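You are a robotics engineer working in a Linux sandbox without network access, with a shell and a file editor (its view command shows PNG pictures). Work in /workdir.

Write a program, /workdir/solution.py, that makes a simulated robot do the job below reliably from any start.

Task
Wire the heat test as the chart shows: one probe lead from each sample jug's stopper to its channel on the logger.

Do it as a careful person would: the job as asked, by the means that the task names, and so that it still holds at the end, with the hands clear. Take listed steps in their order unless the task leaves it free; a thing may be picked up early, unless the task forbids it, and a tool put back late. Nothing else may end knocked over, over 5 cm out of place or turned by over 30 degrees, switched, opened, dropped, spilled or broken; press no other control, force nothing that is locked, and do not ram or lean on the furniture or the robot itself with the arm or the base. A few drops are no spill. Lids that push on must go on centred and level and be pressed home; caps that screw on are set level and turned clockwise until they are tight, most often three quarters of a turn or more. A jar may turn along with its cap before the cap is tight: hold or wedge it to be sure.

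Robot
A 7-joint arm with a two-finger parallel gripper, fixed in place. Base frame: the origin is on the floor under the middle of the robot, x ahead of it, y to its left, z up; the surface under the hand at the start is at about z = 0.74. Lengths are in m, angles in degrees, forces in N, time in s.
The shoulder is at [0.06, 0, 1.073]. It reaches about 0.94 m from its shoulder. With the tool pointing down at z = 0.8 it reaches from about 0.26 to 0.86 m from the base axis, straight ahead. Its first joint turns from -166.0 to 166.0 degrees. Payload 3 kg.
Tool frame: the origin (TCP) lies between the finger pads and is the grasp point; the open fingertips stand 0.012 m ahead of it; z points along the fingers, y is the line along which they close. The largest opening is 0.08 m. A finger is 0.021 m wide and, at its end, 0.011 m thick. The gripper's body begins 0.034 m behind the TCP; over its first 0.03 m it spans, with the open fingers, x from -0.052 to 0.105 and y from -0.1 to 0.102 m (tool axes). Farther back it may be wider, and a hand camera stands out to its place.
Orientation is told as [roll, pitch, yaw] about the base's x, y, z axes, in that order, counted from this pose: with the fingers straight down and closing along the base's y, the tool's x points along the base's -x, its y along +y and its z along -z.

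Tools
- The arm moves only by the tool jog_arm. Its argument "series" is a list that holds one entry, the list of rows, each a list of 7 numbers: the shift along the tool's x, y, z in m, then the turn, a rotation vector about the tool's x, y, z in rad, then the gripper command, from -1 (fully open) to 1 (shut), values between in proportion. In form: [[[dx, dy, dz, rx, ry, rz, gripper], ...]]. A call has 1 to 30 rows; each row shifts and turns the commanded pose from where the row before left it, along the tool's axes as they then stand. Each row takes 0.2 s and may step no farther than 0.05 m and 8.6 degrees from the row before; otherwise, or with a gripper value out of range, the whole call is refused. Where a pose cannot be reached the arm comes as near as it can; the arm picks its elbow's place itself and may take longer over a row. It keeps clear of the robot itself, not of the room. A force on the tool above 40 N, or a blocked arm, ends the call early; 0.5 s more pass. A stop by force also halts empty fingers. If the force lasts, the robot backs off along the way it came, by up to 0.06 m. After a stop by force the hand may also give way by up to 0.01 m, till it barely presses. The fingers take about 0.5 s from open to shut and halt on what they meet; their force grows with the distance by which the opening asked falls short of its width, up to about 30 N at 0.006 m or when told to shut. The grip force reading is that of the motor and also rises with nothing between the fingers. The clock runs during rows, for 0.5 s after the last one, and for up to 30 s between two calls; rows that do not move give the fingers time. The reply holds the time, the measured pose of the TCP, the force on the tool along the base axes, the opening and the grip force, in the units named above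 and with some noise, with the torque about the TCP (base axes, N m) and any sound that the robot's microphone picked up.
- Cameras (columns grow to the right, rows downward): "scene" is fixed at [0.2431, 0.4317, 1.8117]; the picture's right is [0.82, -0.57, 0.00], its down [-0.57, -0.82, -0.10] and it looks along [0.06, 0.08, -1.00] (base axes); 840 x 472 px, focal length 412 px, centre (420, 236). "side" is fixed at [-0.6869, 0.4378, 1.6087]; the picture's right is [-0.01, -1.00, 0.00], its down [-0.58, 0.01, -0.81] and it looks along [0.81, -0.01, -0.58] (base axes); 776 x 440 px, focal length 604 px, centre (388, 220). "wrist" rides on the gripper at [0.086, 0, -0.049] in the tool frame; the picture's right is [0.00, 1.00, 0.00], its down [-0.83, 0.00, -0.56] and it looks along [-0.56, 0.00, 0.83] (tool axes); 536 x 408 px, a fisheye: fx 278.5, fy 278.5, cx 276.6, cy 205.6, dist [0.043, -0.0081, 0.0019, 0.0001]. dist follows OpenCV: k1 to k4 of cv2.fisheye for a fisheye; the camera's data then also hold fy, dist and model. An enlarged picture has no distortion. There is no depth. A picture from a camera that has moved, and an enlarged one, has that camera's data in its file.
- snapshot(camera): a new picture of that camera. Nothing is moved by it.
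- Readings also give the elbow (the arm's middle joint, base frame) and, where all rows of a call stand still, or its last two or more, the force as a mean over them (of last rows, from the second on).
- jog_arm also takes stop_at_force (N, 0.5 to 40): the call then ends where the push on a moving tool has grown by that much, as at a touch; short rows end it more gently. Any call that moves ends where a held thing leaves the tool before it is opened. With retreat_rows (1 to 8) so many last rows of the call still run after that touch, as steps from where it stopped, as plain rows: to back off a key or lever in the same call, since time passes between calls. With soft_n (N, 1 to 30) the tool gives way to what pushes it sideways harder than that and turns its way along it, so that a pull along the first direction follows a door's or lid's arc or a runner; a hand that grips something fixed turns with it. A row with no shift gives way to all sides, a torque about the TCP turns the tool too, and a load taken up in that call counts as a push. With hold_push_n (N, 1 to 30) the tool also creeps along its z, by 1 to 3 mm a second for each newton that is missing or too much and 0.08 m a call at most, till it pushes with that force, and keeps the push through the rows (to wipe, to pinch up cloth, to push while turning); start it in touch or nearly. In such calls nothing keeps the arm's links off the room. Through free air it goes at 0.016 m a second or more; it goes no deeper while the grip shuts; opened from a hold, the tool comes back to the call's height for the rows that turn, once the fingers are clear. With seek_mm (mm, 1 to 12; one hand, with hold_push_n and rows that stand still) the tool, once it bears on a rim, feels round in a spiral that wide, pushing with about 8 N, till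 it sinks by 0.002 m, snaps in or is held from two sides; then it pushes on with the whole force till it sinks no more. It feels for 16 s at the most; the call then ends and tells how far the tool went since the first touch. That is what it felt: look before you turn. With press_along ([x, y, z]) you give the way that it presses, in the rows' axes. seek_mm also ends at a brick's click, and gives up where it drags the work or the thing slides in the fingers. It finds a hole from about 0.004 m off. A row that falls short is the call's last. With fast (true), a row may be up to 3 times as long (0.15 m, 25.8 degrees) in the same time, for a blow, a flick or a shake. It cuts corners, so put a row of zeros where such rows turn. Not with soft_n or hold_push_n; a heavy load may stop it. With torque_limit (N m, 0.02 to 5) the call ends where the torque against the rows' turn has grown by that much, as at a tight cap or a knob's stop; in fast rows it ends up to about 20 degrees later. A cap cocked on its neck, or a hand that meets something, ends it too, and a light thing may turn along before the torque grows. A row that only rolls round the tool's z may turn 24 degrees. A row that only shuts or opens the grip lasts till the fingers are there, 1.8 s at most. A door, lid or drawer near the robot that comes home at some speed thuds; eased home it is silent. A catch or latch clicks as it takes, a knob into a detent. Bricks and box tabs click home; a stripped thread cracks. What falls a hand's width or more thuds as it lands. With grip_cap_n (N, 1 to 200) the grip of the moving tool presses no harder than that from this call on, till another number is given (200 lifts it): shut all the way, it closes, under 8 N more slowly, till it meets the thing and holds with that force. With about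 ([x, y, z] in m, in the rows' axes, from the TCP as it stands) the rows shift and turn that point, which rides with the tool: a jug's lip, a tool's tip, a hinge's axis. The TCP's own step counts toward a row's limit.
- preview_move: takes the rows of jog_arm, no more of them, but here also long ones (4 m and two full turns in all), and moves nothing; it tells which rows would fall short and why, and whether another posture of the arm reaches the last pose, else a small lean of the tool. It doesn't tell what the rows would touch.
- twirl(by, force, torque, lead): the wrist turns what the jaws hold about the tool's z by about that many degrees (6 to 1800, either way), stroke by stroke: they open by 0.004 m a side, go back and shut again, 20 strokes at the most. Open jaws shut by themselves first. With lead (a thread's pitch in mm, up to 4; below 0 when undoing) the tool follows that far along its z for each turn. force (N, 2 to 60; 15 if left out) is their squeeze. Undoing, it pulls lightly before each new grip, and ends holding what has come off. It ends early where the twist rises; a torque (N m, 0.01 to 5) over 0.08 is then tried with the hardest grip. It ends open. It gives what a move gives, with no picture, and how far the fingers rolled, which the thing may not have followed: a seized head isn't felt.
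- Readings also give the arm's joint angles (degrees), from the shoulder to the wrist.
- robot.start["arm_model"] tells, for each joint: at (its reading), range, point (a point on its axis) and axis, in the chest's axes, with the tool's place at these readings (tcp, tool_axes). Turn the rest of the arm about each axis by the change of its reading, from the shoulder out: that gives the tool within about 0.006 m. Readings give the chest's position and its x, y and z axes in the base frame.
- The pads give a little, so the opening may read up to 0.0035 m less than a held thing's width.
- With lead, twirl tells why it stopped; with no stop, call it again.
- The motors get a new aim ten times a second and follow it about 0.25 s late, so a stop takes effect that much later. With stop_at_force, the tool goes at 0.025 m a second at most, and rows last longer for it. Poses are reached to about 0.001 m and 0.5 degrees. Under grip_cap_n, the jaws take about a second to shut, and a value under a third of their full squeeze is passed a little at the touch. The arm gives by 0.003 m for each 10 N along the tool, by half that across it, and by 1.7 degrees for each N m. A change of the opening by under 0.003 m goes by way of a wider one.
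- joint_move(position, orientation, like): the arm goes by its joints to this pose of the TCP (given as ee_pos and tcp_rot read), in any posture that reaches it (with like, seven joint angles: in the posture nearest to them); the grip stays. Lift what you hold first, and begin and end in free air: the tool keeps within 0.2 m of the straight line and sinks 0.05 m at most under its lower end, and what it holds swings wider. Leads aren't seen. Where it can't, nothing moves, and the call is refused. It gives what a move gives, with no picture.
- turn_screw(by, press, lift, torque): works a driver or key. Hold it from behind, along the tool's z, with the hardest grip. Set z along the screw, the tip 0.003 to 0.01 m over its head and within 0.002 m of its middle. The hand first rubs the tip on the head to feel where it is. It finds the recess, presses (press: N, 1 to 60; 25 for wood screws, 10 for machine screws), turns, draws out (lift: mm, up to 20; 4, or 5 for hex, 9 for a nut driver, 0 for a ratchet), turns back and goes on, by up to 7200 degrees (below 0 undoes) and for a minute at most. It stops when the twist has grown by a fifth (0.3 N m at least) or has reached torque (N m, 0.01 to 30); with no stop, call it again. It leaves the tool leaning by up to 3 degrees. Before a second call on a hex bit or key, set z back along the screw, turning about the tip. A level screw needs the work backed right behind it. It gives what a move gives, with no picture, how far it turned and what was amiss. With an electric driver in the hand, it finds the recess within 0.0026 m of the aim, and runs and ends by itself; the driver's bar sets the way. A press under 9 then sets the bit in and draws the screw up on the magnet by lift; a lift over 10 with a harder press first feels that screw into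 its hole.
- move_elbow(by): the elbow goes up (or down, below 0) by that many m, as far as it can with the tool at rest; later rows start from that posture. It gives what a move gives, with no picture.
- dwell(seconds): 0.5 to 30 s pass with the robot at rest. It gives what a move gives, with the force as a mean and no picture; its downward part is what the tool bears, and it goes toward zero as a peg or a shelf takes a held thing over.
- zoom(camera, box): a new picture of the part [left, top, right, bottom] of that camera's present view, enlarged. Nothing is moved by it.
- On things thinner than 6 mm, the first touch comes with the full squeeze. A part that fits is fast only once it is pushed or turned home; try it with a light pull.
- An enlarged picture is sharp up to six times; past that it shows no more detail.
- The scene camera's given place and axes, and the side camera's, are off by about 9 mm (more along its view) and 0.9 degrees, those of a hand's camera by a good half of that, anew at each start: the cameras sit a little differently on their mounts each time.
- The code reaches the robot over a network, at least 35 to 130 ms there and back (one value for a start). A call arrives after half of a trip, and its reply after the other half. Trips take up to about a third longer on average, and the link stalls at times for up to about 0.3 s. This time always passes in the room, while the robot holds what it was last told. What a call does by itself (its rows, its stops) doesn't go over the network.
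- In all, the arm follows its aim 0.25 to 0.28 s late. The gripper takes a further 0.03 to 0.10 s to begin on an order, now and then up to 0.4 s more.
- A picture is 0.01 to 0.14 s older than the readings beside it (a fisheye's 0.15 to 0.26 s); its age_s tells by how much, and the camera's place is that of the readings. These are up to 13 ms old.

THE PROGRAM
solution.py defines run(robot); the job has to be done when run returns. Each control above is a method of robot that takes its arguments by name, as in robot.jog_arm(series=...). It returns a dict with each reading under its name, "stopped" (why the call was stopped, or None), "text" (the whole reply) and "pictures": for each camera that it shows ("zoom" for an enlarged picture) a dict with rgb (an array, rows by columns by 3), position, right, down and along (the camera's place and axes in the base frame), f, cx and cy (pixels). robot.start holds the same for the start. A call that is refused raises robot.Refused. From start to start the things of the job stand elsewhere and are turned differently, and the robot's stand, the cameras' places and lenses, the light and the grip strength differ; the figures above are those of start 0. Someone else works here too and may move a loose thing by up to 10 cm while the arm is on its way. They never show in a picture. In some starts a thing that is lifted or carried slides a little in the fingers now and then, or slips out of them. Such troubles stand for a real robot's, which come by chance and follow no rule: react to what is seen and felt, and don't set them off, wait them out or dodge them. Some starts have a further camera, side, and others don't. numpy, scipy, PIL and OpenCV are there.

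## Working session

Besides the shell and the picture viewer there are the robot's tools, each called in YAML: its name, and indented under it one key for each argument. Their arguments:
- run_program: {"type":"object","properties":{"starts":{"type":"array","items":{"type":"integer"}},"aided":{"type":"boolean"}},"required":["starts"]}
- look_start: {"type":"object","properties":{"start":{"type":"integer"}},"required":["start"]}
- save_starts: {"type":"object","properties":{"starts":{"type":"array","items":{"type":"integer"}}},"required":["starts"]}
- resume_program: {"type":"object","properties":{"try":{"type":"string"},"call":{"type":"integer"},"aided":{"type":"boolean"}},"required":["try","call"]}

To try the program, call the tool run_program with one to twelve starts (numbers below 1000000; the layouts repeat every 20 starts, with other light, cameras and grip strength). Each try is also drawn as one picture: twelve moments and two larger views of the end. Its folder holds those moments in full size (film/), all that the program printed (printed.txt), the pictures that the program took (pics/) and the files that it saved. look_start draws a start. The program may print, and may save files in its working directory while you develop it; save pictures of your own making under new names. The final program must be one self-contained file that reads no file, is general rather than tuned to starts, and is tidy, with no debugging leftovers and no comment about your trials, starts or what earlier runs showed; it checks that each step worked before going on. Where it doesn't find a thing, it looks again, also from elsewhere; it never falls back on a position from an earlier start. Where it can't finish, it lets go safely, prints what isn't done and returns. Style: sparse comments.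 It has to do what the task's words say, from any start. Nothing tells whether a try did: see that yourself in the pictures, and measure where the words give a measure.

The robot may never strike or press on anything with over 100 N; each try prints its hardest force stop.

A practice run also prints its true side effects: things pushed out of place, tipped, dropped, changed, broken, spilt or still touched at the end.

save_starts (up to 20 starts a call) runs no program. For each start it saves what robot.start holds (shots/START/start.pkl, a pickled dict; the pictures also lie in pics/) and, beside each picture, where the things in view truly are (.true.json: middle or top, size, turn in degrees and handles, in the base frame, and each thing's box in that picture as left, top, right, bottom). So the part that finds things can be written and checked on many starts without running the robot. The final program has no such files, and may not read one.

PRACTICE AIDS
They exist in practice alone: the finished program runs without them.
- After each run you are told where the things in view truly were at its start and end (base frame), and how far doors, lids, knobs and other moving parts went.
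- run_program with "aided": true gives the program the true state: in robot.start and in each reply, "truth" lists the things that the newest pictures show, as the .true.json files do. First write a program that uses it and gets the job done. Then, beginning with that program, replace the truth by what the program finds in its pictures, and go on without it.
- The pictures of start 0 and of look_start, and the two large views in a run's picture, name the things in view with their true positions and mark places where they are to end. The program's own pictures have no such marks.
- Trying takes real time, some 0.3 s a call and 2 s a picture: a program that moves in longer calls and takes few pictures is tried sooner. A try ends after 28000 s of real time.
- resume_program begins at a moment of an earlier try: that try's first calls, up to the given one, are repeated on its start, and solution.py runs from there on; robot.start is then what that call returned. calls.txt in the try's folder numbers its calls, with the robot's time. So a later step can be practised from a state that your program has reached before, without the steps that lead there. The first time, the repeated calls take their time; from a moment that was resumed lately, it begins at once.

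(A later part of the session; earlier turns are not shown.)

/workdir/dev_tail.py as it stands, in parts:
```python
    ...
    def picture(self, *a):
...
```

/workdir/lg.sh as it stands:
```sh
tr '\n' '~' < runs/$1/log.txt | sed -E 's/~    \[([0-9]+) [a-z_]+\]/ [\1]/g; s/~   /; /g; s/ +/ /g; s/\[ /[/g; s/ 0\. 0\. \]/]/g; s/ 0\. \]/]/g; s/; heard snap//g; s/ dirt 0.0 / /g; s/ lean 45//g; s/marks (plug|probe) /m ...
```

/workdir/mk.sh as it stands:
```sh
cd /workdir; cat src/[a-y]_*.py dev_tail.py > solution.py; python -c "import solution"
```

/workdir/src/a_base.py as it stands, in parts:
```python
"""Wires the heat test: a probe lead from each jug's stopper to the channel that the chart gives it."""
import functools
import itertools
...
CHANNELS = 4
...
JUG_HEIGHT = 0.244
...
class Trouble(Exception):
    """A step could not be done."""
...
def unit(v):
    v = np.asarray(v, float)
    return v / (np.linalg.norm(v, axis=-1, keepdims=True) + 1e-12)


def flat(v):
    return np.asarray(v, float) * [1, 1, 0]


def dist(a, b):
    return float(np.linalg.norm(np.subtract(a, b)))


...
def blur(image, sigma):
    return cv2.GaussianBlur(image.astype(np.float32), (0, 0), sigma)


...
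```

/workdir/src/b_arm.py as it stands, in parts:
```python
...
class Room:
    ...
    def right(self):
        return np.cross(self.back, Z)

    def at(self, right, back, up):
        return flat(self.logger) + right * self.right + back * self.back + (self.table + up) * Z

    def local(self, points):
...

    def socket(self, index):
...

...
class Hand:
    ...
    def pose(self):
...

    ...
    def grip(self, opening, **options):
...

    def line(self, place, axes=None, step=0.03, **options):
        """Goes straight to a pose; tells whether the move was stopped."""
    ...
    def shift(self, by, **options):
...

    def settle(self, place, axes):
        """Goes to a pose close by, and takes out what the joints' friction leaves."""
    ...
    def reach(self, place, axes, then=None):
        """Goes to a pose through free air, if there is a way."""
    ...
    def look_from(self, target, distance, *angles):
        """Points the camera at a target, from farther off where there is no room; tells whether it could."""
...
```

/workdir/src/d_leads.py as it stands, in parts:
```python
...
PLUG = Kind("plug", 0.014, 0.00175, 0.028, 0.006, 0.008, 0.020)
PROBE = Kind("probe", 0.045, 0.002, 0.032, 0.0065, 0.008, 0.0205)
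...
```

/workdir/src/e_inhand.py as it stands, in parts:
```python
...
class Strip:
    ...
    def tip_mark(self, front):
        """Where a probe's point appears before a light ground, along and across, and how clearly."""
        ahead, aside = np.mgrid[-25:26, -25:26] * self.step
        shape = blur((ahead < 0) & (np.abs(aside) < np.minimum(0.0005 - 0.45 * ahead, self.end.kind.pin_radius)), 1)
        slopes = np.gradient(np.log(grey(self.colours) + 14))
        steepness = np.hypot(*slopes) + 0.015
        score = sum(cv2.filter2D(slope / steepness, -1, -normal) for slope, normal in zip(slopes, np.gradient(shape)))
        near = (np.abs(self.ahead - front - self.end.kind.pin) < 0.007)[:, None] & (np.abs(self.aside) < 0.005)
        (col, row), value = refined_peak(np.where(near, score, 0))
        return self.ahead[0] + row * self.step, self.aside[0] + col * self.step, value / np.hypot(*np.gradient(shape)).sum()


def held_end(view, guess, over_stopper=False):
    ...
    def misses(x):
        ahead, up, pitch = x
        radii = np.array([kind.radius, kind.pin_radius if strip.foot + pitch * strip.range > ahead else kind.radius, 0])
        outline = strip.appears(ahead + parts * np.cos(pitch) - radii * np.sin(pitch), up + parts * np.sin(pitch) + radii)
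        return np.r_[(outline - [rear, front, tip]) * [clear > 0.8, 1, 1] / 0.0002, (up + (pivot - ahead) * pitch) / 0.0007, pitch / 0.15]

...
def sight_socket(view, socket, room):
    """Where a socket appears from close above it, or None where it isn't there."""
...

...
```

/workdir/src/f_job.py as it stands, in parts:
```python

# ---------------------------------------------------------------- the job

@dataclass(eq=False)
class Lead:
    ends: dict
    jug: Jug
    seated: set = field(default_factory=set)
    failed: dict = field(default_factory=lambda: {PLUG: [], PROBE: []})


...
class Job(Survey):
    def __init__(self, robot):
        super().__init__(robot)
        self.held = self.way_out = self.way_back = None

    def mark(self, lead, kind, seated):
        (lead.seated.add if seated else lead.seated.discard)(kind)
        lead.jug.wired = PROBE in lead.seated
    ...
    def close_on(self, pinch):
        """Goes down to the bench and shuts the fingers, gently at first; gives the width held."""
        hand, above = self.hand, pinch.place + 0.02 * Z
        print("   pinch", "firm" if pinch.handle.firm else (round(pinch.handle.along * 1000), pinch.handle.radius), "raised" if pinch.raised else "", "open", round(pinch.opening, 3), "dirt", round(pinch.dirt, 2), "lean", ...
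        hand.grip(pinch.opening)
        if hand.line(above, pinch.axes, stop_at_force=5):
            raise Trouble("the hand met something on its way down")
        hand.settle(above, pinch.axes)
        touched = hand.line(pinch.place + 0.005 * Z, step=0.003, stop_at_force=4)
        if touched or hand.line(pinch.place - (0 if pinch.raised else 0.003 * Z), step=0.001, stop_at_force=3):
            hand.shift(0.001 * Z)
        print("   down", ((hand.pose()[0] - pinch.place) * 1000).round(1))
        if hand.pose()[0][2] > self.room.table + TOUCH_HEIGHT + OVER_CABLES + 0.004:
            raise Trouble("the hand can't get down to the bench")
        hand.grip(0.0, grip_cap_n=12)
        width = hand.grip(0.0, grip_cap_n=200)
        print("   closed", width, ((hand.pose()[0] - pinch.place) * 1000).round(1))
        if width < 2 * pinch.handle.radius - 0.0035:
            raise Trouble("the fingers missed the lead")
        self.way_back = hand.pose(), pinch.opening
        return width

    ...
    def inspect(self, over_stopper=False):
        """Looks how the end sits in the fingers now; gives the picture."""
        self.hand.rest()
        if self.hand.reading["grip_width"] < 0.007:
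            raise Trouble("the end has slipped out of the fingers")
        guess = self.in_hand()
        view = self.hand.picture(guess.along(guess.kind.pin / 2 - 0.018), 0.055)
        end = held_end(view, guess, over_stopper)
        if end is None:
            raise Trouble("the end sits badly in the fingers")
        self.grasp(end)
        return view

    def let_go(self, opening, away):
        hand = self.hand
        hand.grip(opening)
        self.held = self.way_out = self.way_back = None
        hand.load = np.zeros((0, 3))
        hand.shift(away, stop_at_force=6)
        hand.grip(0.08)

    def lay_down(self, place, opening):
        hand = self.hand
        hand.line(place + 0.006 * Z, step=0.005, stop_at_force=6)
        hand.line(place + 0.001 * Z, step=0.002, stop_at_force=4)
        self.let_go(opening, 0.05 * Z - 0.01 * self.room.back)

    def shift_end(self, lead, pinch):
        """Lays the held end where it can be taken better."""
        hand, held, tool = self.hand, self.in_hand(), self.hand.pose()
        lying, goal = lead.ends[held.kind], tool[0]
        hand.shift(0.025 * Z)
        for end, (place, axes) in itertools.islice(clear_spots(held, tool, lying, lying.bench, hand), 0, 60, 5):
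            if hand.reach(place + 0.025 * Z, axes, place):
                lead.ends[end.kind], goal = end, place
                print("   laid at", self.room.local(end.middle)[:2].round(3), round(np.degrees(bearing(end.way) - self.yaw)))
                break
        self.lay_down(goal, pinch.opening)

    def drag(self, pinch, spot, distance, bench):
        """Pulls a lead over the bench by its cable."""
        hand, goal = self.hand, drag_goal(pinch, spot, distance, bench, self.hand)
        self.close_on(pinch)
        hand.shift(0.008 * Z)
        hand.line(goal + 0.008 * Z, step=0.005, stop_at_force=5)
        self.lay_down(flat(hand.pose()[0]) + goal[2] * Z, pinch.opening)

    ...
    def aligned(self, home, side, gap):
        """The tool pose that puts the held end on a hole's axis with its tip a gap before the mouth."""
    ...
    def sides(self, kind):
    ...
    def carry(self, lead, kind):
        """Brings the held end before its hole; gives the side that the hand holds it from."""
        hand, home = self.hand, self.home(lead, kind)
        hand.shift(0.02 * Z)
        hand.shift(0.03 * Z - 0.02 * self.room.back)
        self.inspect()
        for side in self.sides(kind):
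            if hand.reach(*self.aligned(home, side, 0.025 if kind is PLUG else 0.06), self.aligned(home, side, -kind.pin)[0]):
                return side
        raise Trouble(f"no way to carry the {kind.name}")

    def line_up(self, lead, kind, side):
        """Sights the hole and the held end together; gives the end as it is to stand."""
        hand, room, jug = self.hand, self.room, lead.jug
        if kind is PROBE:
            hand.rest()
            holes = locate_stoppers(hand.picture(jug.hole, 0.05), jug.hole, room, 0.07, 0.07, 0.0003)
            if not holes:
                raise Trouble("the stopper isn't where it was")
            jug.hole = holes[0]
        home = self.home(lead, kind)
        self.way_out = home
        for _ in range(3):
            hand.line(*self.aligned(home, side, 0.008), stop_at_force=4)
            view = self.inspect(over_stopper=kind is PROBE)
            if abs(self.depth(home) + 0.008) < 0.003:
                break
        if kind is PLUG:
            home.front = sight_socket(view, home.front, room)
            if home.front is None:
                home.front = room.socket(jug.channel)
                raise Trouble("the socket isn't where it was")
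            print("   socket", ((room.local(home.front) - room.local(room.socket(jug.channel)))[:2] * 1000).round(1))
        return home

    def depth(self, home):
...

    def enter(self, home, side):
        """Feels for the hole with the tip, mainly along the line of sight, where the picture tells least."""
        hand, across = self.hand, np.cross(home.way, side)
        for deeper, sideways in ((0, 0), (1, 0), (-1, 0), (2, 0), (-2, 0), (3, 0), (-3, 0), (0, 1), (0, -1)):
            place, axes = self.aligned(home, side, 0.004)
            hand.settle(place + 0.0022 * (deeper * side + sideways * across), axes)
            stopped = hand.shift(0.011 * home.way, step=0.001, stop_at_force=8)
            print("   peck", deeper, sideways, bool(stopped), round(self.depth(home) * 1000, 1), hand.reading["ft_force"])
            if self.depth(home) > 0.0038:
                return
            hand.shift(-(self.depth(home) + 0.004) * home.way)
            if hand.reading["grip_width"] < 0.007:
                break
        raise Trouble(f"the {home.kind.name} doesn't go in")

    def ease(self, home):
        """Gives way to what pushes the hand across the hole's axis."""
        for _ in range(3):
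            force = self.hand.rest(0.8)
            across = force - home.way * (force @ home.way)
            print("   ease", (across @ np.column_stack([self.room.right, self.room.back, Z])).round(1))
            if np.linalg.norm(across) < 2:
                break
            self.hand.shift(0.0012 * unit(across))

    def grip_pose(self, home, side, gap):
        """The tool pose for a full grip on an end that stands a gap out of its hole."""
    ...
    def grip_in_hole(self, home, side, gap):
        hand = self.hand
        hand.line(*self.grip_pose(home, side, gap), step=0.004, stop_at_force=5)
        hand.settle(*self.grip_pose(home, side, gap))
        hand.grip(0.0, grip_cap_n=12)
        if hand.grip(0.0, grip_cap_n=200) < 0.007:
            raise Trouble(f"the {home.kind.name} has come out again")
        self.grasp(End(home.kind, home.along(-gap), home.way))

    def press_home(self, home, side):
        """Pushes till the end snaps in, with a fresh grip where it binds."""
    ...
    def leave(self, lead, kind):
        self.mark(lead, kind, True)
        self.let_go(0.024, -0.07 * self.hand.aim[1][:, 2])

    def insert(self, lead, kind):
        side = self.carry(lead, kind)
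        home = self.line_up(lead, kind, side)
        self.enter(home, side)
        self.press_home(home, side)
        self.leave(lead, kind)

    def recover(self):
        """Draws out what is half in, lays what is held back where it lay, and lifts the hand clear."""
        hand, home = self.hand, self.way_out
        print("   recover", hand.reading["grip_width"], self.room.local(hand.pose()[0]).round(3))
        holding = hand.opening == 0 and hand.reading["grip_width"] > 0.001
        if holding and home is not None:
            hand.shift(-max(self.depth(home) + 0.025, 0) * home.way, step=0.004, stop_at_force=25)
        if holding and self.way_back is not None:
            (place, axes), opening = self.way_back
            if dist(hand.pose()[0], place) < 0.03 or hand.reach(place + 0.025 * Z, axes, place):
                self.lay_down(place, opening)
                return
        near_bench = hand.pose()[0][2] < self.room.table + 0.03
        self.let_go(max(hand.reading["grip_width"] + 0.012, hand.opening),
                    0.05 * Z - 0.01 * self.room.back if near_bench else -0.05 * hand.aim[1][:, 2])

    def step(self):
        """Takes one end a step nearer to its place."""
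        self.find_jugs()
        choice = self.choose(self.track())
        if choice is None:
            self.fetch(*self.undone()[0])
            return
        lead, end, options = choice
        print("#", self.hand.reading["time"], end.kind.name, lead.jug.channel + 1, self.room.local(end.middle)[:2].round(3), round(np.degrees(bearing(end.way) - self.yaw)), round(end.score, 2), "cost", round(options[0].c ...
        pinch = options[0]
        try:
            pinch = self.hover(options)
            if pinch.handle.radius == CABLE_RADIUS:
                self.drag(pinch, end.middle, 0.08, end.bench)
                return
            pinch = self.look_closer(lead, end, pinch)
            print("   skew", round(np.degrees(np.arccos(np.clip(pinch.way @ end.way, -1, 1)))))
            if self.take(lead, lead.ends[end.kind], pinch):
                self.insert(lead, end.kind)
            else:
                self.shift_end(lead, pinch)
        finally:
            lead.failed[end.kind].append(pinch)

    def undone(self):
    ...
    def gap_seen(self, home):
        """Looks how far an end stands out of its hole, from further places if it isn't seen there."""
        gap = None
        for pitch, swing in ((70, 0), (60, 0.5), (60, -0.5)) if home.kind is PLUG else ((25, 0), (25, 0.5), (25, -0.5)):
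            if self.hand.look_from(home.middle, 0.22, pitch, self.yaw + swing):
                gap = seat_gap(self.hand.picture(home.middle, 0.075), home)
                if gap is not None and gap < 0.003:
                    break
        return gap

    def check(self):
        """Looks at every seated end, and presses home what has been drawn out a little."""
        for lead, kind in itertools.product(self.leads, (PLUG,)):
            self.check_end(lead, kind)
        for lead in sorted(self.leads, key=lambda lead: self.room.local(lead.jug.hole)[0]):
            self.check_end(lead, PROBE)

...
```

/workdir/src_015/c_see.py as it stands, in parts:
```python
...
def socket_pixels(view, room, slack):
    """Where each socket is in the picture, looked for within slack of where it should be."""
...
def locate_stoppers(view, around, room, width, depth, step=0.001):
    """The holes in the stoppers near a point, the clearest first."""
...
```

```bash
cd /workdir; cp -r src src_019; python - <<'E'
import re
p='src/f_job.py'; s=open(p).read()
def rep(a,b,n=1):
    global s
    assert s.count(a)>=1,a
    assert n==0 or s.count(a)==n,(a,s.count(a))
    s=s.replace(a,b)
rep('''# ---------------------------------------------------------------- the job

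''','''# ---------------------------------------------------------------- the job

STANDOFF = {PLUG: 0.025, PROBE: 0.06}
PECKS = ((0, 0), (-1, 0), (1, 0), (-2, 0), (2, 0), (0, 1), (0, -1), (-3, 0), (3, 0))
SEATED_WITHIN = 0.003
HOLDING_WIDTH = 0.007


''')
rep('''        self.held = self.way_out = self.way_back = None

    def mark''','''        self.held = self.way_out = self.way_back = None
        self.confirmed = set()

    def mark''')
rep("self.way_back = hand.pose(), pinch.opening","self.way_back = hand.pose()")
rep('''self.hand.reading["grip_width"] < 0.007''','''self.hand.reading["grip_width"] < HOLDING_WIDTH''')
rep('''hand.reading["grip_width"] < 0.007''','''hand.reading["grip_width"] < HOLDING_WIDTH''')
rep('''grip_cap_n=200) < 0.007''','''grip_cap_n=200) < HOLDING_WIDTH''')
rep('''    def let_go(self, opening, away):
        hand = self.hand
        hand.grip(opening)
''','''    def let_go(self, away):
        """Opens just enough to come free, and fully only once the hand is away."""
        hand = self.hand
        if hand.opening == 0:
            hand.grip(hand.reading["grip_width"] + 0.012)
''')
rep('''    def lay_down(self, place, opening):
        hand = self.hand
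        hand.line(place + 0.006 * Z, step=0.005, stop_at_force=6)
        hand.line(place + 0.001 * Z, step=0.002, stop_at_force=4)
        self.let_go(opening, 0.05 * Z - 0.01 * self.room.back)

    def shift_end(self, lead, pinch):''','''    def lay_down(self, place):
        hand = self.hand
        touched = hand.line(place + 0.006 * Z, step=0.005, stop_at_force=6)
        if touched or hand.line(place + 0.002 * Z, step=0.002, stop_at_force=4):
            hand.shift(0.002 * Z)
        self.let_go(0.05 * Z - 0.01 * self.room.back)

    def shift_end(self, lead):''')
rep("self.lay_down(goal, pinch.opening)","self.lay_down(goal)")
rep("self.lay_down(flat(hand.pose()[0]) + goal[2] * Z, pinch.opening)","self.lay_down(flat(hand.pose()[0]) + goal[2] * Z)")
rep("self.aligned(home, side, 0.025 if kind is PLUG else 0.06)","self.aligned(home, side, STANDOFF[kind])")
rep('''            home.front = sight_socket(view, home.front, room)
            if home.front is None:
                home.front = room.socket(jug.channel)
                raise Trouble("the socket isn't where it was")
''','''            socket = sight_socket(view, home.front, room)
            if socket is None:
                raise Trouble("the socket can't be seen")
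            home.front = socket
''')
a=s.index("    def enter(self"); b=s.index("    def ease(self")
s=s[:a]+'''    def enter(self, home, side, pecks):
        """Feels for the hole with the tip, mainly along the line of sight, where the picture tells least."""
        hand, across = self.hand, np.cross(home.way, side)
        for deeper, sideways in pecks:
            place, axes = self.aligned(home, side, 0.004)
            hand.settle(place + 0.0022 * (deeper * side + sideways * across), axes)
            hand.shift(0.011 * home.way, step=0.001, stop_at_force=8)
            print("   peck", deeper, sideways, bool(hand.reading["stopped"]), round(self.depth(home) * 1000, 1), hand.reading["ft_force"])
            if hand.reading["grip_width"] < HOLDING_WIDTH:
                raise Trouble(f"the {home.kind.name} has slipped out of the fingers")
            if self.depth(home) > 0.0038:
                return True
            hand.shift(-(self.depth(home) + 0.004) * home.way)
        return False

'''+s[b:]
rep("if np.linalg.norm(across) < 2:","if np.linalg.norm(across) < 2.5:")
rep("self.hand.shift(0.0012 * unit(across))","self.hand.shift(0.001 * unit(across))")
rep("self.let_go(0.024, -0.07 * self.hand.aim[1][:, 2])","self.let_go(-0.07 * self.hand.aim[1][:, 2])")
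a=s.index("    def insert(self"); b=s.index("    def step(self")
s=s[:a]+'''    def insert(self, lead, kind):
        side = self.carry(lead, kind)
        for pecks in (PECKS[:5], PECKS):
            home = self.line_up(lead, kind, side)
            if self.enter(home, side, pecks):
                self.press_home(home, side)
                self.leave(lead, kind)
                return
            self.hand.line(*self.aligned(home, side, STANDOFF[kind]), stop_at_force=8)
        raise Trouble(f"the {kind.name} doesn't go in")

    def reseat(self, lead, kind, gap):
        """Takes hold of an end that stands out of its hole, and presses it home."""
        hand, home = self.hand, self.home(lead, kind)
        hand.grip(0.024)
        for side in self.sides(kind):
            place, axes = self.grip_pose(home, side, gap)
            if hand.reach(place - 0.06 * axes[:, 2], axes, place):
                self.grip_in_hole(home, side, gap)
                self.press_home(home, side)
                self.leave(lead, kind)
                return
        raise Trouble(f"the arm can't get at the {kind.name}")

    def recover(self):
        """Draws out what is half in, lays what is held back where it lay, and lifts the hand clear."""
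        hand, home = self.hand, self.way_out
        print("   recover", hand.reading["grip_width"], self.room.local(hand.pose()[0]).round(3) if self.leads else "")
        if hand.opening == 0 and hand.reading["grip_width"] > 0.001 and self.way_back is not None:
            if home is not None:
                hand.shift(-max(self.depth(home) + 0.025, 0) * home.way, step=0.004, stop_at_force=25)
            place, axes = self.way_back
            with contextlib.suppress(Trouble):
                if dist(hand.pose()[0], place) < 0.03 or hand.reach(place + 0.025 * Z, axes, place):
                    self.lay_down(place)
                    return
        near_bench = self.leads and hand.pose()[0][2] < self.room.table + 0.03
        self.let_go(0.05 * Z - 0.01 * self.room.back if near_bench else -0.05 * hand.aim[1][:, 2])

'''+s[b:]
rep("self.shift_end(lead, pinch)","self.shift_end(lead)")
rep("if gap is not None and gap < 0.003:","if gap is not None and gap < SEATED_WITHIN:")
a=s.index("    def check(self")
s=s[:a]+'''    def seen_empty(self, lead, kind):
        hand, hole = self.hand, self.home(lead, kind).front
        if not hand.look_from(hole, 0.26, 45 if kind is PLUG else 70, self.yaw):
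            return False
        view = hand.picture(hole, 0.13)
        if kind is PLUG:
            return lead.jug.channel in dict(socket_pixels(view, self.room, 0.004))
        return bool(locate_stoppers(view, hole, self.room, 0.07, 0.07, 0.0005))

    def check(self):
        """Looks at every end in its hole, and stops at the first that has to be put right."""
        self.confirmed = set()
        leads = sorted(self.leads, key=lambda lead: self.room.local(lead.jug.hole)[0])
        for kind, lead in itertools.product((PLUG, PROBE), leads):
            gap = self.gap_seen(self.home(lead, kind))
            if gap is None:
                print("   NOT SEEN", kind.name, lead.jug.channel + 1)
                if self.seen_empty(lead, kind):
                    self.mark(lead, kind, False)
                    raise Trouble(f"a {kind.name} has come out")
            elif gap < SEATED_WITHIN:
                self.confirmed.add((lead, kind))
            else:
                print("   STANDS OUT", kind.name, lead.jug.channel + 1)
                self.reseat(lead, kind, gap)
                raise Trouble(f"a {kind.name} had to be pressed home again")

    def attempt(self, action):
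        """Does one thing; where that fails, brings the hand to a safe state."""
        try:
            action()
        except (Trouble, self.robot.Refused) as trouble:
            print(f"Not yet: {trouble}.")
            self.recover()
            return False
        return True

    def withdraw(self):
        self.hand.look_from(self.room.at(0, 0.03, JUG_HEIGHT), 0.36, 58, self.yaw)

    def work(self):
        if not any(self.attempt(self.survey) for _ in range(3)):
            return
        steps = 0
        for _ in range(6):
            while self.undone() and steps < 48:
                self.attempt(self.step)
                steps += 1
            if self.undone() or self.attempt(self.check):
                break
        self.attempt(self.withdraw)

    def report(self):
        if not self.leads:
            print("Not done: no lead has been wired.")
        for lead, kind in itertools.product(self.leads, (PLUG, PROBE)):
            if kind not in lead.seated:
                print(f"Not done: the {kind.name} for channel {lead.jug.channel + 1} isn't in.")
            elif not self.undone() and (lead, kind) not in self.confirmed:
                print(f"The {kind.name} for channel {lead.jug.channel + 1} was put in, but not seen seated at the end.")
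        if len(self.confirmed) == 2 * CHANNELS:
            print("All leads are wired as the chart shows.")


def run(robot):
    job = Job(robot)
    job.work()
    job.report()
'''
open(p,'w').write(s)

p='src/a_base.py'; s=open(p).read()
rep("import functools","import contextlib\nimport functools")
open(p,'w').write(s)

p='src/e_inhand.py'; s=open(p).read()
rep("shape = blur((ahead < 0) & (np.abs(aside) < np.minimum(0.0005 - 0.45 * ahead, self.end.kind.pin_radius)), 1)",
    "shape = blur((ahead < 0.00035) & (np.abs(aside) < np.minimum(0.0007 - 0.45 * ahead, self.end.kind.pin_radius)), 1)")
rep("(np.abs(self.aside) < 0.005)\n","(np.abs(self.aside) < 0.007)\n")
rep("radii = np.array([kind.radius, kind.pin_radius if","radii = np.array([kind.radius - 0.0005, kind.pin_radius if")
rep("* [clear > 0.8, 1, 1] / 0.0002","* [0.5 * (clear > 0.8), 1, 1] / 0.0002")
open(p,'w').write(s)
E
sh mk.sh; python t6.py 019_start0 019_start1 019_start3 019_start5 019_start7 019_start9 | grep -A0 "fit" | cut -c1-80
```

```text
   fit [0.8 1.1 4.8] 1.4 [-1.2  0.5  0.1 -0.9  0.6]
--
   fit [-0.6  0.   0.9] 0.4 [-0.7  0.3  0.  -0.5  0.1]
--
   fit [ 1.  -0.7 -0.5] 0.9 [-1.   0.5  0.1 -0.7 -0.1]
--
   fit [0.2 0.9 4.8] 2.3 [-1.6  0.6  0.1 -1.2  0.6]
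--
   fit [ 0.2 -0.1  0.2] 0.2 [-0.5  0.2  0.  -0.3  0. ]
--
   fit [0.8 0.3 1. ] 0.0 [-0.2  0.1 -0.  -0.1  0.1]
--
   fit [-0.8 -0.1 -0.2] 0.0 [-0. -0.  0. -0. -0.]
--
   fit [-0.  -0.   0.6] 0.2 [-0.5  0.3  0.  -0.3  0.1]
--
   fit [-0.1  3.7  8.8] 1.0 [ 0.7 -0.2 -0.1  0.6  1. ]
--
   fit [0.1 0.5 1.2] 0.0 [ 0.1 -0.  -0.   0.1  0.1]
--
   fit [-0.   0.2  0.7] 0.0 [-0.2  0.1  0.  -0.1  0.1]
--
   fit [0.1 0.2 0.8] 0.0 [-0.2  0.1  0.  -0.1  0.1]
--
   fit [1.  1.3 4. ] 0.2 [-0.4  0.2  0.  -0.2  0.5]
--
   fit [-0.7  0.5  2.1] 0.3 [-0.6  0.3  0.  -0.3  0.2]
--
   fit [-0.7 -0.1  0.3] 0.1 [-0.4  0.2  0.  -0.2  0. ]
--
   fit [0.3 0.  0.2] 0.0 [-0.2  0.1 -0.  -0.1  0. ]
--
   fit [1.  0.9 6.2] 8.0 [-3.1  1.4  0.2 -1.9  0.7]
--
   fit [0.9 0.8 3. ] 0.6 [-0.8  0.4  0.  -0.4  0.3]
--
   fit [-0.   0.2  0.6] 0.0 [-0.   0.  -0.  -0.   0.1]
--
   fit [-0.3  0.4  1.8] 0.4 [-0.7  0.4 -0.  -0.4  0.2]
--
   fit [-0.3  0.5  1.5] 0.0 [-0.1  0.1 -0.  -0.   0.2]
--
   fit [-0.4  1.9  9. ] 7.1 [-2.8  1.   0.3 -2.   1. ]
--
   fit [0.1 0.4 2.4] 0.8 [-1.   0.5  0.  -0.6  0.3]
--
   fit [-0.1  0.9  3.4] 0.7 [-0.9  0.4  0.  -0.5  0.4]
--
   fit [-0.3  2.   7.7] 2.9 [-1.8  0.7  0.1 -1.2  0.9]
```

```bash
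cd /workdir; sed -i 's/\bfailed\b/tried/g' src/f_job.py src/e_hold.py; grep -n "tried" src/f_job.py | head -30; cat > final.sh <<'E'
cd /workdir; cat src/[a-y]_*.py | grep -vE '^\s*(if .*: )?print\("(   |#)' > ${1:-solution.py}; python -m pyflakes ${1:-solution.py} 2>/dev/null; grep -n "print(" ${1:-solution.py}
E
sh final.sh /tmp/final.py; sh mk.sh; (timeout 550 python mock.py 3 1 > /tmp/m1 2>&1 & timeout 550 python mock.py 12 2 > /tmp/m2 2>&1; wait); tail -5 /tmp/m1 /tmp/m2
```

```text
16:    tried: dict = field(default_factory=lambda: {PLUG: [], PROBE: []})
206:            return (4 + outer if end.kind is PROBE else 1 - outer) + 0.6 * len(lead.tried[end.kind])
212:            options = pinches(end, end.bench, self.hand, lead.tried[end.kind])
214:                options += cable_pinches(end, end.bench, self.hand, lead.tried[end.kind], far=False)
223:        tried = []
225:            if len(tried) < 8 and not any(pinch.like(other) for other in tried):
228:                tried.append(pinch)
241:        for option in pinches(sharp, close, hand, lead.tried[kind]):
350:        pinch = self.hover(cable_pinches(end, self.bench, self.hand, lead.tried[kind], far=True))
351:        lead.tried[kind].append(pinch)
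520:            lead.tried[end.kind].append(pinch)
1732:            print(f"Not yet: {trouble}.")
1754:            print("Not done: no lead has been wired.")
1757:                print(f"Not done: the {kind.name} for channel {lead.jug.channel + 1} isn't in.")
1759:                print(f"The {kind.name} for channel {lead.jug.channel + 1} was put in, but not seen seated at the end.")
1761:            print("All leads are wired as the chart shows.")tail: option used in invalid context -- 5
```

```bash
cd /workdir; tail -n 5 /tmp/m1; tail -n 5 /tmp/m2
```

```text
{'#': 42, 'refit': 41, 'skew': 38, 'pinch': 25, 'down': 42, 'closed': 37, 'laid at': 20, 'moved plug': 14, 'Not yet: no room to take the plug.': 3, 'recover': 16, 'pinch firm': 19, 'socket': 4, 'peck': 8, 'ease': 19, 'push': 14, 'heard snap': 6, 'Not yet: the hand met something on its way down.': 2, "Not yet: the hand can't get down to the bench.": 5, 'moved probe': 2, 'Not yet: the fingers missed the lead.': 2, 'Not yet: the probe has come out again.': 1, 'Not yet: the end sits badly in the fingers.': 1, "Not yet: the stopper isn't where it was.": 1, "Not yet: the arm can't get at the lead.": 1, "Not done: the probe for channel 1 isn't in.": 1} 180
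{'#': 43, 'pinch': 28, 'down': 38, 'closed': 32, 'refit': 38, 'skew': 33, 'laid at': 14, 'moved plug': 5, 'pinch firm': 11, 'socket': 4, 'peck': 8, 'ease': 29, 'push': 18, 'Not yet: no room to take the plug.': 1, 'recover': 23, 'heard snap': 4, 'moved probe': 9, 'Not yet: the fingers missed the lead.': 6, 'Not yet: the hand met something on its way down.': 1, "Not yet: the hand can't get down to the bench.": 6, 'Not yet: no room to take the probe.': 4, "Not yet: the arm can't get at the lead.": 4, 'STOP left the tool': 1, 'Not yet: the arm was stopped: left the tool.': 1, "Not done: the probe for channel 4 isn't in.": 1} 148
```

run_program:
  starts: [22,24,26,28,30,31,32,33]

```text
start 22: the program ran to its end; ended at 738 s after 546 calls; force stops 0; side effects: none; picture: runs/020_start22/film.png
truly, at the start (base frame, m): probe lead middle [-0.016, 0.513, 0.732]; temperature probe middle [0.144, 0.387, 0.746], turned -118.0 degrees; jack plug middle [0.153, 0.442, 0.746], turned -118.0 degrees; probe lead middle [0.1, 0.585, 0.742]; temperature probe middle [0.242, 0.437, 0.746], turned -130.0 degrees; jack plug middle [0.261, 0.489, 0.746], turned 82.0 degrees; probe lead middle [0.444, 0.093, 0.743]; temperature probe middle [0.299, 0.238, 0.746], turned -145.0 degrees; jack plug middle [0.353, 0.254, 0.746], turned 33.0 degrees; probe lead middle [0.446, 0.184, 0.743]; temperature probe middle [0.373, 0.37, 0.746], turned 24.0 degrees; jack plug middle [0.426, 0.373, 0.746], turned 18.0 degrees; sample jug middle [0.684, 0.319, 0.862], turned -134.0 degrees; sample jug middle [0.559, 0.429, 0.862], turned -133.0 degrees
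truly, at the end (base frame, m): probe lead middle [0.218, 0.642, 0.853]; temperature probe middle [0.187, 0.767, 0.982], turned -130.0 degrees; jack plug middle [0.367, 0.508, 0.776], turned -45.0 degrees; probe lead middle [0.435, 0.418, 0.841]; temperature probe middle [0.546, 0.415, 0.982], turned -126.0 degrees; jack plug middle [0.339, 0.537, 0.776], turned 137.0 degrees; probe lead middle [0.535, 0.366, 0.846]; temperature probe middle [0.671, 0.306, 0.982], turned 53.0 degrees; jack plug middle [0.395, 0.48, 0.776], turned -46.0 degrees; probe lead middle [0.428, 0.532, 0.891]; temperature probe middle [0.294, 0.661, 0.982], turned 19.0 degrees; jack plug middle [0.424, 0.452, 0.776], turned 131.0 degrees; sample jug middle [0.559, 0.429, 0.862], turned -133.0 degrees; sample jug middle [0.307, 0.674, 0.862], turned -135.0 degrees
All leads are wired as the chart shows.

start 24: the program ran to its end; ended at 1057 s after 739 calls; force stops 0; side effects: none; picture: runs/020_start24/film.png
truly, at the start (base frame, m): probe lead middle [0.004, 0.618, 0.742]; temperature probe middle [0.138, 0.464, 0.746], turned -133.0 degrees; jack plug middle [0.16, 0.515, 0.746], turned 79.0 degrees; probe lead middle [0.136, 0.612, 0.742]; temperature probe middle [0.256, 0.452, 0.746], turned -144.0 degrees; jack plug middle [0.287, 0.497, 0.746], turned 116.0 degrees; probe lead middle [0.383, 0.126, 0.739]; temperature probe middle [0.257, 0.287, 0.746], turned 30.0 degrees; jack plug middle [0.311, 0.298, 0.746], turned 30.0 degrees; probe lead middle [0.533, 0.24, 0.742]; temperature probe middle [0.392, 0.368, 0.746], turned -127.0 degrees; jack plug middle [0.433, 0.404, 0.746], turned -141.0 degrees; sample jug middle [0.2, 0.723, 0.862],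 turned -135.0 degrees; sample jug middle [0.341, 0.634, 0.862], turned -134.0 degrees
truly, at the end (base frame, m): probe lead middle [0.264, 0.621, 0.836]; temperature probe middle [0.187, 0.709, 0.982], turned -143.0 degrees; jack plug middle [0.402, 0.473, 0.776], turned 137.0 degrees; probe lead middle [0.47, 0.366, 0.837]; temperature probe middle [0.583, 0.385, 0.982], turned -126.0 degrees; jack plug middle [0.374, 0.501, 0.776], turned 139.0 degrees; probe lead middle [0.585, 0.318, 0.842]; temperature probe middle [0.699, 0.258, 0.982], turned 54.0 degrees; jack plug middle [0.431, 0.445, 0.776], turned -44.0 degrees; probe lead middle [0.312, 0.526, 0.844]; temperature probe middle [0.328, 0.62, 0.982], turned 44.0 degrees; jack plug middle [0.459, 0.416, 0.776], turned 133.0 degrees; sample jug middle [0.341, 0.634, 0.862], turned -134.0 degrees; sample jug middle [0.595, 0.399, 0.862], turned -129.0 degrees
Not yet: the fingers missed the lead.
All leads are wired as the chart shows.

start 26: the program ran to its end; ended at 654 s after 484 calls; force stops 0; side effects: none; picture: runs/020_start26/film.png
truly, at the start (base frame, m): probe lead middle [0.069, 0.414, 0.716]; temperature probe middle [0.232, 0.3, 0.746], turned -113.0 degrees; jack plug middle [0.236, 0.355, 0.746], turned -112.0 degrees; probe lead middle [0.145, 0.582, 0.742]; temperature probe middle [0.267, 0.418, 0.746], turned -138.0 degrees; jack plug middle [0.292, 0.467, 0.746], turned 75.0 degrees; probe lead middle [0.581, 0.044, 0.742]; temperature probe middle [0.444, 0.14, 0.746], turned -103.0 degrees; jack plug middle [0.466, 0.191, 0.746], turned -117.0 degrees; probe lead middle [0.552, 0.207, 0.742]; temperature probe middle [0.373, 0.307, 0.746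], turned -128.0 degrees; jack plug middle [0.418, 0.338, 0.746], turned -134.0 degrees; sample jug middle [0.632, 0.349, 0.862], turned -135.0 degrees; sample jug middle [0.746, 0.236, 0.862], turned -136.0 degrees; sample jug middle [0.393, 0.605, 0.862], turned -138.0 degrees
truly, at the end (base frame, m): probe lead middle [0.311, 0.592, 0.854]; temperature probe middle [0.268, 0.714, 0.982], turned -140.0 degrees; jack plug middle [0.438, 0.438, 0.776], turned -45.0 degrees; probe lead middle [0.505, 0.333, 0.849]; temperature probe middle [0.619, 0.336, 0.982], turned -127.0 degrees; jack plug middle [0.409, 0.466, 0.776], turned 139.0 degrees; probe lead middle [0.485, 0.39, 0.917]; temperature probe middle [0.379, 0.593, 0.982], turned 38.0 degrees; jack plug middle [0.494, 0.381, 0.776], turned -43.0 degrees; probe lead middle [0.565, 0.276, 0.867]; temperature probe middle [0.732, 0.223, 0.982], turned 49.0 degrees; jack plug middle [0.466, 0.409, 0.776], turned 134.0 degrees; sample jug middle [0.632, 0.349, 0.862], turned -135.0 degrees; sample jug middle [0.393, 0.605, 0.862], turned -138.0 degrees
All leads are wired as the chart shows.

start 28: the program ran to its end; ended at 913 s after 653 calls; force stops 0; side effects: none; picture: runs/020_start28/film.png
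truly, at the start (base frame, m): probe lead middle [0.03, 0.613, 0.742]; temperature probe middle [0.176, 0.47, 0.746], turned -128.0 degrees; jack plug middle [0.194, 0.523, 0.746], turned 84.0 degrees; probe lead middle [0.167, 0.611, 0.742]; temperature probe middle [0.28, 0.441, 0.746], turned -141.0 degrees; jack plug middle [0.308, 0.488, 0.746], turned 72.0 degrees; probe lead middle [0.509, 0.238, 0.743]; temperature probe middle [0.322, 0.323, 0.746], turned 60.0 degrees; jack plug middle [0.366, 0.358, 0.746], turned 60.0 degrees; probe lead middle [0.549, 0.318, 0.743]; temperature probe middle [0.399, 0.455, 0.746], turned 38.0 degrees; jack plug middle [0.449, 0.478, 0.746], turned -142.0 degrees; sample jug middle [0.597, 0.455, 0.862], turned -135.0 degrees; sample jug middle [0.703, 0.349, 0.862], turned -135.0 degrees
truly, at the end (base frame, m): probe lead middle [0.275, 0.695, 0.841]; temperature probe middle [0.224, 0.813, 0.982], turned -129.0 degrees; jack plug middle [0.402, 0.544, 0.776], turned 135.0 degrees; probe lead middle [0.469, 0.436, 0.837]; temperature probe middle [0.583, 0.442, 0.982], turned -126.0 degrees; jack plug middle [0.374, 0.572, 0.776], turned 137.0 degrees; probe lead middle [0.568, 0.378, 0.836]; temperature probe middle [0.689, 0.336, 0.982], turned 50.0 degrees; jack plug middle [0.43, 0.515, 0.776], turned 13.0 degrees; probe lead middle [0.45, 0.589, 0.882]; temperature probe middle [0.329, 0.696, 0.982], turned 63.0 degrees; jack plug middle [0.459, 0.487, 0.776], turned -41.0 degrees; sample jug middle [0.597, 0.455, 0.862], turned -135.0 degrees; sample jug middle [0.342, 0.71, 0.862], turned -135.0 degrees
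All leads are wired as the chart shows.

start 30: the program ran to its end; ended at 881 s after 604 calls; force stops 0; side effects: none; picture: runs/020_start30/film.png
truly, at the start (base frame, m): probe lead middle [0.109, 0.596, 0.743]; temperature probe middle [0.23, 0.436, 0.746], turned 45.0 degrees; jack plug middle [0.26, 0.48, 0.746], turned 45.0 degrees; probe lead middle [0.117, 0.643, 0.743]; temperature probe middle [0.281, 0.522, 0.746], turned 57.0 degrees; jack plug middle [0.292, 0.574, 0.746], turned 88.0 degrees; probe lead middle [0.527, 0.137, 0.742]; temperature probe middle [0.367, 0.264, 0.746], turned -138.0 degrees; jack plug middle [0.416, 0.288, 0.746], turned -143.0 degrees; probe lead middle [0.525, 0.339, 0.742]; temperature probe middle [0.346, 0.437, 0.746], turned -128.0 degrees; jack plug middle [0.391, 0.469, 0.746], turned -133.0 degrees; sample jug middle [0.597, 0.455, 0.862], turned -135.0 degrees; sample jug middle [0.703, 0.349, 0.862], turned -135.0 degrees
truly, at the end (base frame, m): probe lead middle [0.282, 0.655, 0.866]; temperature probe middle [0.214, 0.811, 0.982], turned -126.0 degrees; jack plug middle [0.402, 0.544, 0.776], turned -47.0 degrees; probe lead middle [0.399, 0.511, 0.895]; temperature probe middle [0.584, 0.442, 0.982], turned -69.0 degrees; jack plug middle [0.373, 0.571, 0.776], turned 135.0 degrees; probe lead middle [0.588, 0.398, 0.841]; temperature probe middle [0.689, 0.336, 0.982], turned 54.0 degrees; jack plug middle [0.431, 0.515, 0.776], turned 137.0 degrees; probe lead middle [0.321, 0.588, 0.848]; temperature probe middle [0.329, 0.697, 0.982], turned 34.0 degrees; jack plug middle [0.459, 0.487, 0.776], turned -47.0 degrees; sample jug middle [0.597, 0.455, 0.862],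 turned -135.0 degrees; sample jug middle [0.342, 0.71, 0.862], turned -135.0 degrees
Not yet: the hand met something on its way down.
Not yet: the hand met something on its way down.
Not yet: the fingers missed the lead.
Not yet: the fingers missed the lead.
All leads are wired as the chart shows.

start 31: the program ran to its end; ended at 1114 s after 760 calls; force stops 0; side effects: none; picture: runs/020_start31/film.png
truly, at the start (base frame, m): probe lead middle [0.036, 0.449, 0.719]; temperature probe middle [0.211, 0.354, 0.746], turned -107.0 degrees; jack plug middle [0.21, 0.409, 0.746], turned -107.0 degrees; probe lead middle [0.177, 0.593, 0.742]; temperature probe middle [0.284, 0.456, 0.746], turned -172.0 degrees; jack plug middle [0.331, 0.484, 0.746], turned 130.0 degrees; probe lead middle [0.58, 0.07, 0.742]; temperature probe middle [0.405, 0.177, 0.746], turned -134.0 degrees; jack plug middle [0.451, 0.206, 0.746], turned -140.0 degrees; probe lead middle [0.533, 0.209, 0.742]; temperature probe middle [0.36, 0.296, 0.746], turned -113.0 degrees; jack plug middle [0.393, 0.34, 0.746], turned -132.0 degrees; sample jug middle [0.728, 0.215, 0.862], turned -141.0 degrees; sample jug middle [0.632, 0.349, 0.862], turned -135.0 degrees
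truly, at the end (base frame, m): probe lead middle [0.505, 0.325, 0.838]; temperature probe middle [0.619, 0.336, 0.982], turned -106.0 degrees; jack plug middle [0.409, 0.466, 0.776], turned -46.0 degrees; probe lead middle [0.358, 0.484, 0.863]; temperature probe middle [0.369, 0.591, 0.982], turned -127.0 degrees; jack plug middle [0.494, 0.381, 0.776], turned -45.0 degrees; probe lead middle [0.383, 0.53, 0.906]; temperature probe middle [0.258, 0.697, 0.982], turned 53.0 degrees; jack plug middle [0.438, 0.438, 0.776], turned -40.0 degrees; probe lead middle [0.618, 0.288, 0.836]; temperature probe middle [0.714, 0.203, 0.982], turned 37.0 degrees; jack plug middle [0.466, 0.409, 0.776], turned -45.0 degrees; sample jug middle [0.382, 0.604, 0.862], turned -135.0 degrees; sample jug middle [0.632, 0.349, 0.862], turned -135.0 degrees
Not yet: the stopper isn't where it was.
Not yet: a plug has come out.
All leads are wired as the chart shows.

start 32: the program ran to its end; ended at 915 s after 634 calls; force stops 1, the hardest at 40 N; side effects: none; picture: runs/020_start32/film.png
truly, at the start (base frame, m): probe lead middle [0.012, 0.547, 0.742]; temperature probe middle [0.176, 0.425, 0.746], turned -121.0 degrees; jack plug middle [0.186, 0.479, 0.746], turned 93.0 degrees; probe lead middle [0.164, 0.602, 0.742]; temperature probe middle [0.281, 0.457, 0.746], turned -160.0 degrees; jack plug middle [0.321, 0.494, 0.746], turned 128.0 degrees; probe lead middle [0.374, 0.109, 0.715]; temperature probe middle [0.271, 0.279, 0.746], turned 20.0 degrees; jack plug middle [0.327, 0.278, 0.746], turned 19.0 degrees; probe lead middle [0.555, 0.211, 0.742]; temperature probe middle [0.405, 0.32, 0.746], turned -117.0 degrees; jack plug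 middle [0.439, 0.363, 0.746], turned -132.0 degrees; sample jug middle [0.597, 0.385, 0.862], turned -135.0 degrees; sample jug middle [0.713, 0.273, 0.862], turned -136.0 degrees
truly, at the end (base frame, m): probe lead middle [0.27, 0.614, 0.839]; temperature probe middle [0.21, 0.727, 0.982], turned -144.0 degrees; jack plug middle [0.402, 0.473, 0.776], turned -100.0 degrees; probe lead middle [0.465, 0.369, 0.844]; temperature probe middle [0.583, 0.371, 0.982], turned -138.0 degrees; jack plug middle [0.374, 0.501, 0.776], turned 137.0 degrees; probe lead middle [0.578, 0.307, 0.848]; temperature probe middle [0.699, 0.26, 0.982], turned 71.0 degrees; jack plug middle [0.431, 0.445, 0.776], turned -45.0 degrees; probe lead middle [0.326, 0.504, 0.84]; temperature probe middle [0.329, 0.626, 0.982], turned 36.0 degrees; jack plug middle [0.459, 0.417, 0.776], turned -42.0 degrees; sample jug middle [0.342, 0.639, 0.862], turned -135.0 degrees; sample jug middle [0.597, 0.385, 0.862], turned -135.0 degrees
Not yet: the fingers missed the lead.
All leads are wired as the chart shows.

start 33: the program ran to its end; ended at 648 s after 467 calls; force stops 0; side effects: none; picture: runs/020_start33/film.png
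truly, at the start (base frame, m): probe lead middle [-0.059, 0.64, 0.735]; temperature probe middle [0.114, 0.532, 0.746], turned -112.0 degrees; jack plug middle [0.115, 0.583, 0.746], turned -118.0 degrees; probe lead middle [0.11, 0.648, 0.742]; temperature probe middle [0.25, 0.499, 0.746], turned -133.0 degrees; jack plug middle [0.27, 0.551, 0.746], turned 95.0 degrees; probe lead middle [0.337, 0.214, 0.711]; temperature probe middle [0.255, 0.392, 0.746], turned 12.0 degrees; jack plug middle [0.313, 0.385, 0.746], turned 12.0 degrees; probe lead middle [0.498, 0.204, 0.742]; temperature probe middle [0.407, 0.386, 0.746], turned -163.0 degrees; jack plug middle [0.461, 0.387, 0.746], turned -168.0 degrees; sample jug middle [0.561, 0.491, 0.862], turned -135.0 degrees; sample jug middle [0.307, 0.745, 0.862], turned -135.0 degrees; sample jug middle [0.652, 0.354, 0.862], turned -138.0 degrees
truly, at the end (base frame, m): probe lead middle [0.234, 0.718, 0.848]; temperature probe middle [0.187, 0.838, 0.982], turned -125.0 degrees; jack plug middle [0.367, 0.579, 0.776], turned -45.0 degrees; probe lead middle [0.442, 0.493, 0.848]; temperature probe middle [0.548, 0.477, 0.982], turned -134.0 degrees; jack plug middle [0.339, 0.607, 0.776], turned 136.0 degrees; probe lead middle [0.526, 0.42, 0.866]; temperature probe middle [0.638, 0.342, 0.982], turned 55.0 degrees; jack plug middle [0.395, 0.551, 0.776], turned -45.0 degrees; probe lead middle [0.318, 0.646, 0.957]; temperature probe middle [0.294, 0.732, 0.982], turned 33.0 degrees; jack plug middle [0.423, 0.522, 0.776], turned 137.0 degrees; sample jug middle [0.307, 0.745, 0.862], turned -135.0 degrees; sample jug middle [0.561, 0.491, 0.862], turned -135.0 degrees
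All leads are wired as the chart shows.
```

```bash
cd /workdir; sh lg.sh 020_start31 | sed -E 's/refit [^;]*; //; s/down \[[^]]*\]; //; s/(closed [0-9.]+) \[[^]]*\]/\1/' | cut -c1-900; echo; sh lg.sh 020_start32 | grep -A1 "STOP\|Not yet" | cut -c1-700
```

```text
 [0 find_logger] [1] [2] [3] [4] [5] [6] [7] [8]; calibrated 8 0.09 [3.1817 3.1717 2.6369 2.5749 -6.5436 -3.3956] [9] [10] [11] [12] [13]
# 58.9 plug 1 [-0.163 -0.194] -63 0.73 cost -0.3 [14]; skew 0; pinch firm open 0.023; closed 0.0108 [15]; m[-37.72 -1.08] [16]; m[-36.21 0.45]; socket [0. -0.5]; peck 0 0 F 5.9; push 1 14.2 [-0.3, -1.3, 0.2] [17] [18]; moved probe 1 [-0.137 -0.24 ] [-0.143 -0.229] 0.75
# 129.8 plug 4 [-0.131 -0.052] -122 0.74 cost 3.1 [19]; skew 150; pinch (-7, 0.006) open 0.035; closed 0.011; laid at [-0.07 -0.127] -90 [20] [21]
# 185.2 plug 4 [-0.078 -0.129] -90 0.75 cost -0.2 [22]; skew 5; pinch firm open 0.025; closed 0.0108 [23]; m[-36.65 1.7] [24]; m[-38.35 0.04]; socket [-0.2 -0.2]; peck 0 0 F 4.9; ease [-1.8 0. 2.8]; ease [-1.1 -0. 0.2]; push 0 10.7 [-1.5, 0.9, -3.1]; ease [-0.6 -0. -3.6]; push 1 14.3 [-9.9, -16.6, 0.1] [25] [26]
# 265.8 plug 2 [0.157 -0.165] 97 0.74 cost -0.2 [27]; skew 6; pinch firm open 0.025; closed 0.0109 [28]; m[-36.16 0.63] [29]; m[-37.48 -0.89]; socket [-0.3 -0.2]; peck 0 0 F 4.8; ease [-1. -0. 2.6]; push 1 13.9 [-0.2, -0.2, -4.2] [30] [31]
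# 338.7 plug 3 [0.02 -0.11] 114 0.73 cost 2.8 [32]; skew 158; pinch (-14, 0.006) open 0.03 dirt 0.02; closed 0.0108; laid at [0.082 -0.183] 90 [33] [34]; moved plug 3 [0.082 -0.183] [0.067 -0.19 ] 0.76
# 381.4 plug 3 [0.067 -0.19 ] 109 0.76 cost 0.1 [35]; skew 21; pinch firm open 0.03; closed 0.0107 [36]; m[-37.13 -0.49] [37]; m[-37.72 -1.1]; socket [0. -0.2]; peck 0 0 F 5.2; push 1 16.7 [-11.4, -9.2, -1.8] [38] [39]
# 454.4 probe 2 [0.162 -0.22 ] 83 0.72 cost -0.3 [40]; skew 0; pinch firm open 0.024; closed 0.0118 [41]; m[-32.5 1.47] [42] [43]; m[-34.46 -0.75 44.38 0.96] [1.66 2.01 0.8 ]; fit [-0.6 -0.2 0.3] 0.3 [-0.6 0.3 0. -0.4]; peck 0 0 F 6.8; push 1 45.7 [1.5, -4.5, 20.0] [44] [45]
# 532.4 probe 3 [0.043 -0.158] 116 0.77 cost 0.2 [46]; skew 30; pinch firm open 0.036; closed 0.0118 [47]; m[-34.6 -0.44] [48] [49]; m[-34.64 -1.08 45.54 0.46] [1.57 2.12 0.81]; fit [-0.8 0.9 3.3] 0.5 [-0.7 0.3 0. -0.5 0.4]; peck 0 0 F 4.2; push 1 45.4 [-3.9, 2.1, 18.8] [50] [51]
# 611.2 probe 1 [-0.143 -0.228] -66 0.75 cost -0.3 [52]; skew 0; pinch firm open 0.024; closed 0.0116 [53]; m[-32.1 1.76] [54] [55]; m[-32.34 1.16 48.77 0.17] [1.46 1.95 0.67]; fit [1.4 1.6 5.1] 0.4 [-0.6 0.3 -0. -0.3 0.6]; peck 0 0 F 7.0; push 1 45.1 [0.2, -3.6, 19.5] [56] [57]
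# 692.0 probe 4 [-0.158 -0.092] 63 0.6 cost 0.3 [58]; skew 32; pinch firm open 0.036; closed 0.0114 [59]; m[-37.78 -3.25]; heard pop [60]
Not yet: the stopper isn't where it was.; recover 0.012 [-0.177 0.038 0.366] [61] [62]
# 787.5 probe 4 [-0.154 -0.089] 39 0.67 cost 3.3 [63]; skew 8; pinch (-23, 0.0065) raised open 0.027 dirt 0.1; closed 0.0117; laid at [-0.102 -0.087] 30 [64] [65]
# 847.4 probe 4 [-0.101 -0.086] -140 0.7 cost 2.3 [66]; skew 170; pinch (-16, 0.0065) open 0.027; closed 0.0118; laid at [-0.11 -0.143] -75 [67] [68]
# 901.9 probe 4 [-0.111 -0.141] -91 0.74 cost -0.2 [69]; skew 1; pinch firm open 0.024 lean 40; closed 0.0119 [70]; m[-33.56 0.55] [71] [72]; m[-33.56 0.49 45.93 0.57] [1.45 1.96 0.82]; fit [0.8 -0. 0.7] 0.3 [-0.5 0.2 0. -0.4 0.1]; peck 0 0 F 6.4; push 1 47.7 [0.3, 1.2, 20.0] [73]; seat plug 0.2 0.97 1.0 [74]; seat plug -4.0 0.02 0.22 [75]; seat plug -4.0 0.02 0.28 [76]; seat plug -4.0 -0.01 0.44; NOT SEEN plug 4 [77]
Not yet: a plug has come out.; recover 0.0795 [0.061 -0.09 0.188] [78] [79]; moved plug 4 [-0.078 -0.129] [-0.198 -0.134] 0.75
# 1007.1 plug 4 [-0.198 -0.134] -136 0.75 cost 0.5 [80]; skew 45; pinch firm open 0.046; closed 0.0108 [81]; m[-31.01 5.76] [82]; m[-36.5 0.23]; socket [-0.2 -0.1]; peck 0 0 F 6.5; push 1 16.8 [0.0, 1.1, 0.3] [83]; seat plug 0.6 1.02 1.0 [84]; seat plug 0.4 0.98 1.0 [85]; seat plug 0.8 0.98 1.0 [86]; seat plug -3.8 0.3 1.0 [87]; seat probe 0.8 0.91 1.0 [88]; seat probe 0.2 0.87 1.0 [89]; seat probe 0.4 0.8 1.0 [90]; seat probe 0.6 0.92 1.0
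All leads are wired as the chart shows.; wall 1567 cpu 118

# 571.5 probe 4 [0.108 -0.109] 114 0.73 cost 2.7 [52]; refit 0.88 [-1.3 0.4]; skew 129; pinch (-16, 0.0065) open 0.053; STOP stopped in row 8: the force on the tool passed its limit at 40 N (the readings are from af [0.2, 0.6, -0.4]; down [0.6 -0.5 0.8]; closed 0.012 [0.1 0.1 3.6]; laid at [0.114 -0.134] 75 [53] [54]
# 631.1 probe 1 [-0.111 -0.102] 71 0.62 cost 4.0; pinch (0, 0.00225) open 0.015; down [-1.1 0.3 4. ]; closed 0.0001 [-1. 0.3 4. ]
Not yet: the fingers missed the lead.; recover 0.0001 [-0.059 -0.121 0.02 ] [55] [56]
# 676.5 probe 4 [0.115 -0.135] 69 0.74 cost -0.3 [57]; refit 0.88 [-1.1 -0.4]; skew 1; pinch firm open 0.024; down [-0.4 0.5 0.9]; closed 0.0118 [-0.6 0.4 0.8] [58]; m[-33.63 0.58] [59] [60]; m[-34.49 -1.13 45.86 1.02] [1.68 2.15 0.83]; fit [-0.7 1.2 4.3] 0.8 [-0.9 0.4 0. -0.6 0.5]; peck 0 0 F 5.1; push 1 43.9 [0.8, 1.5, 0.3] [61] [62]
```

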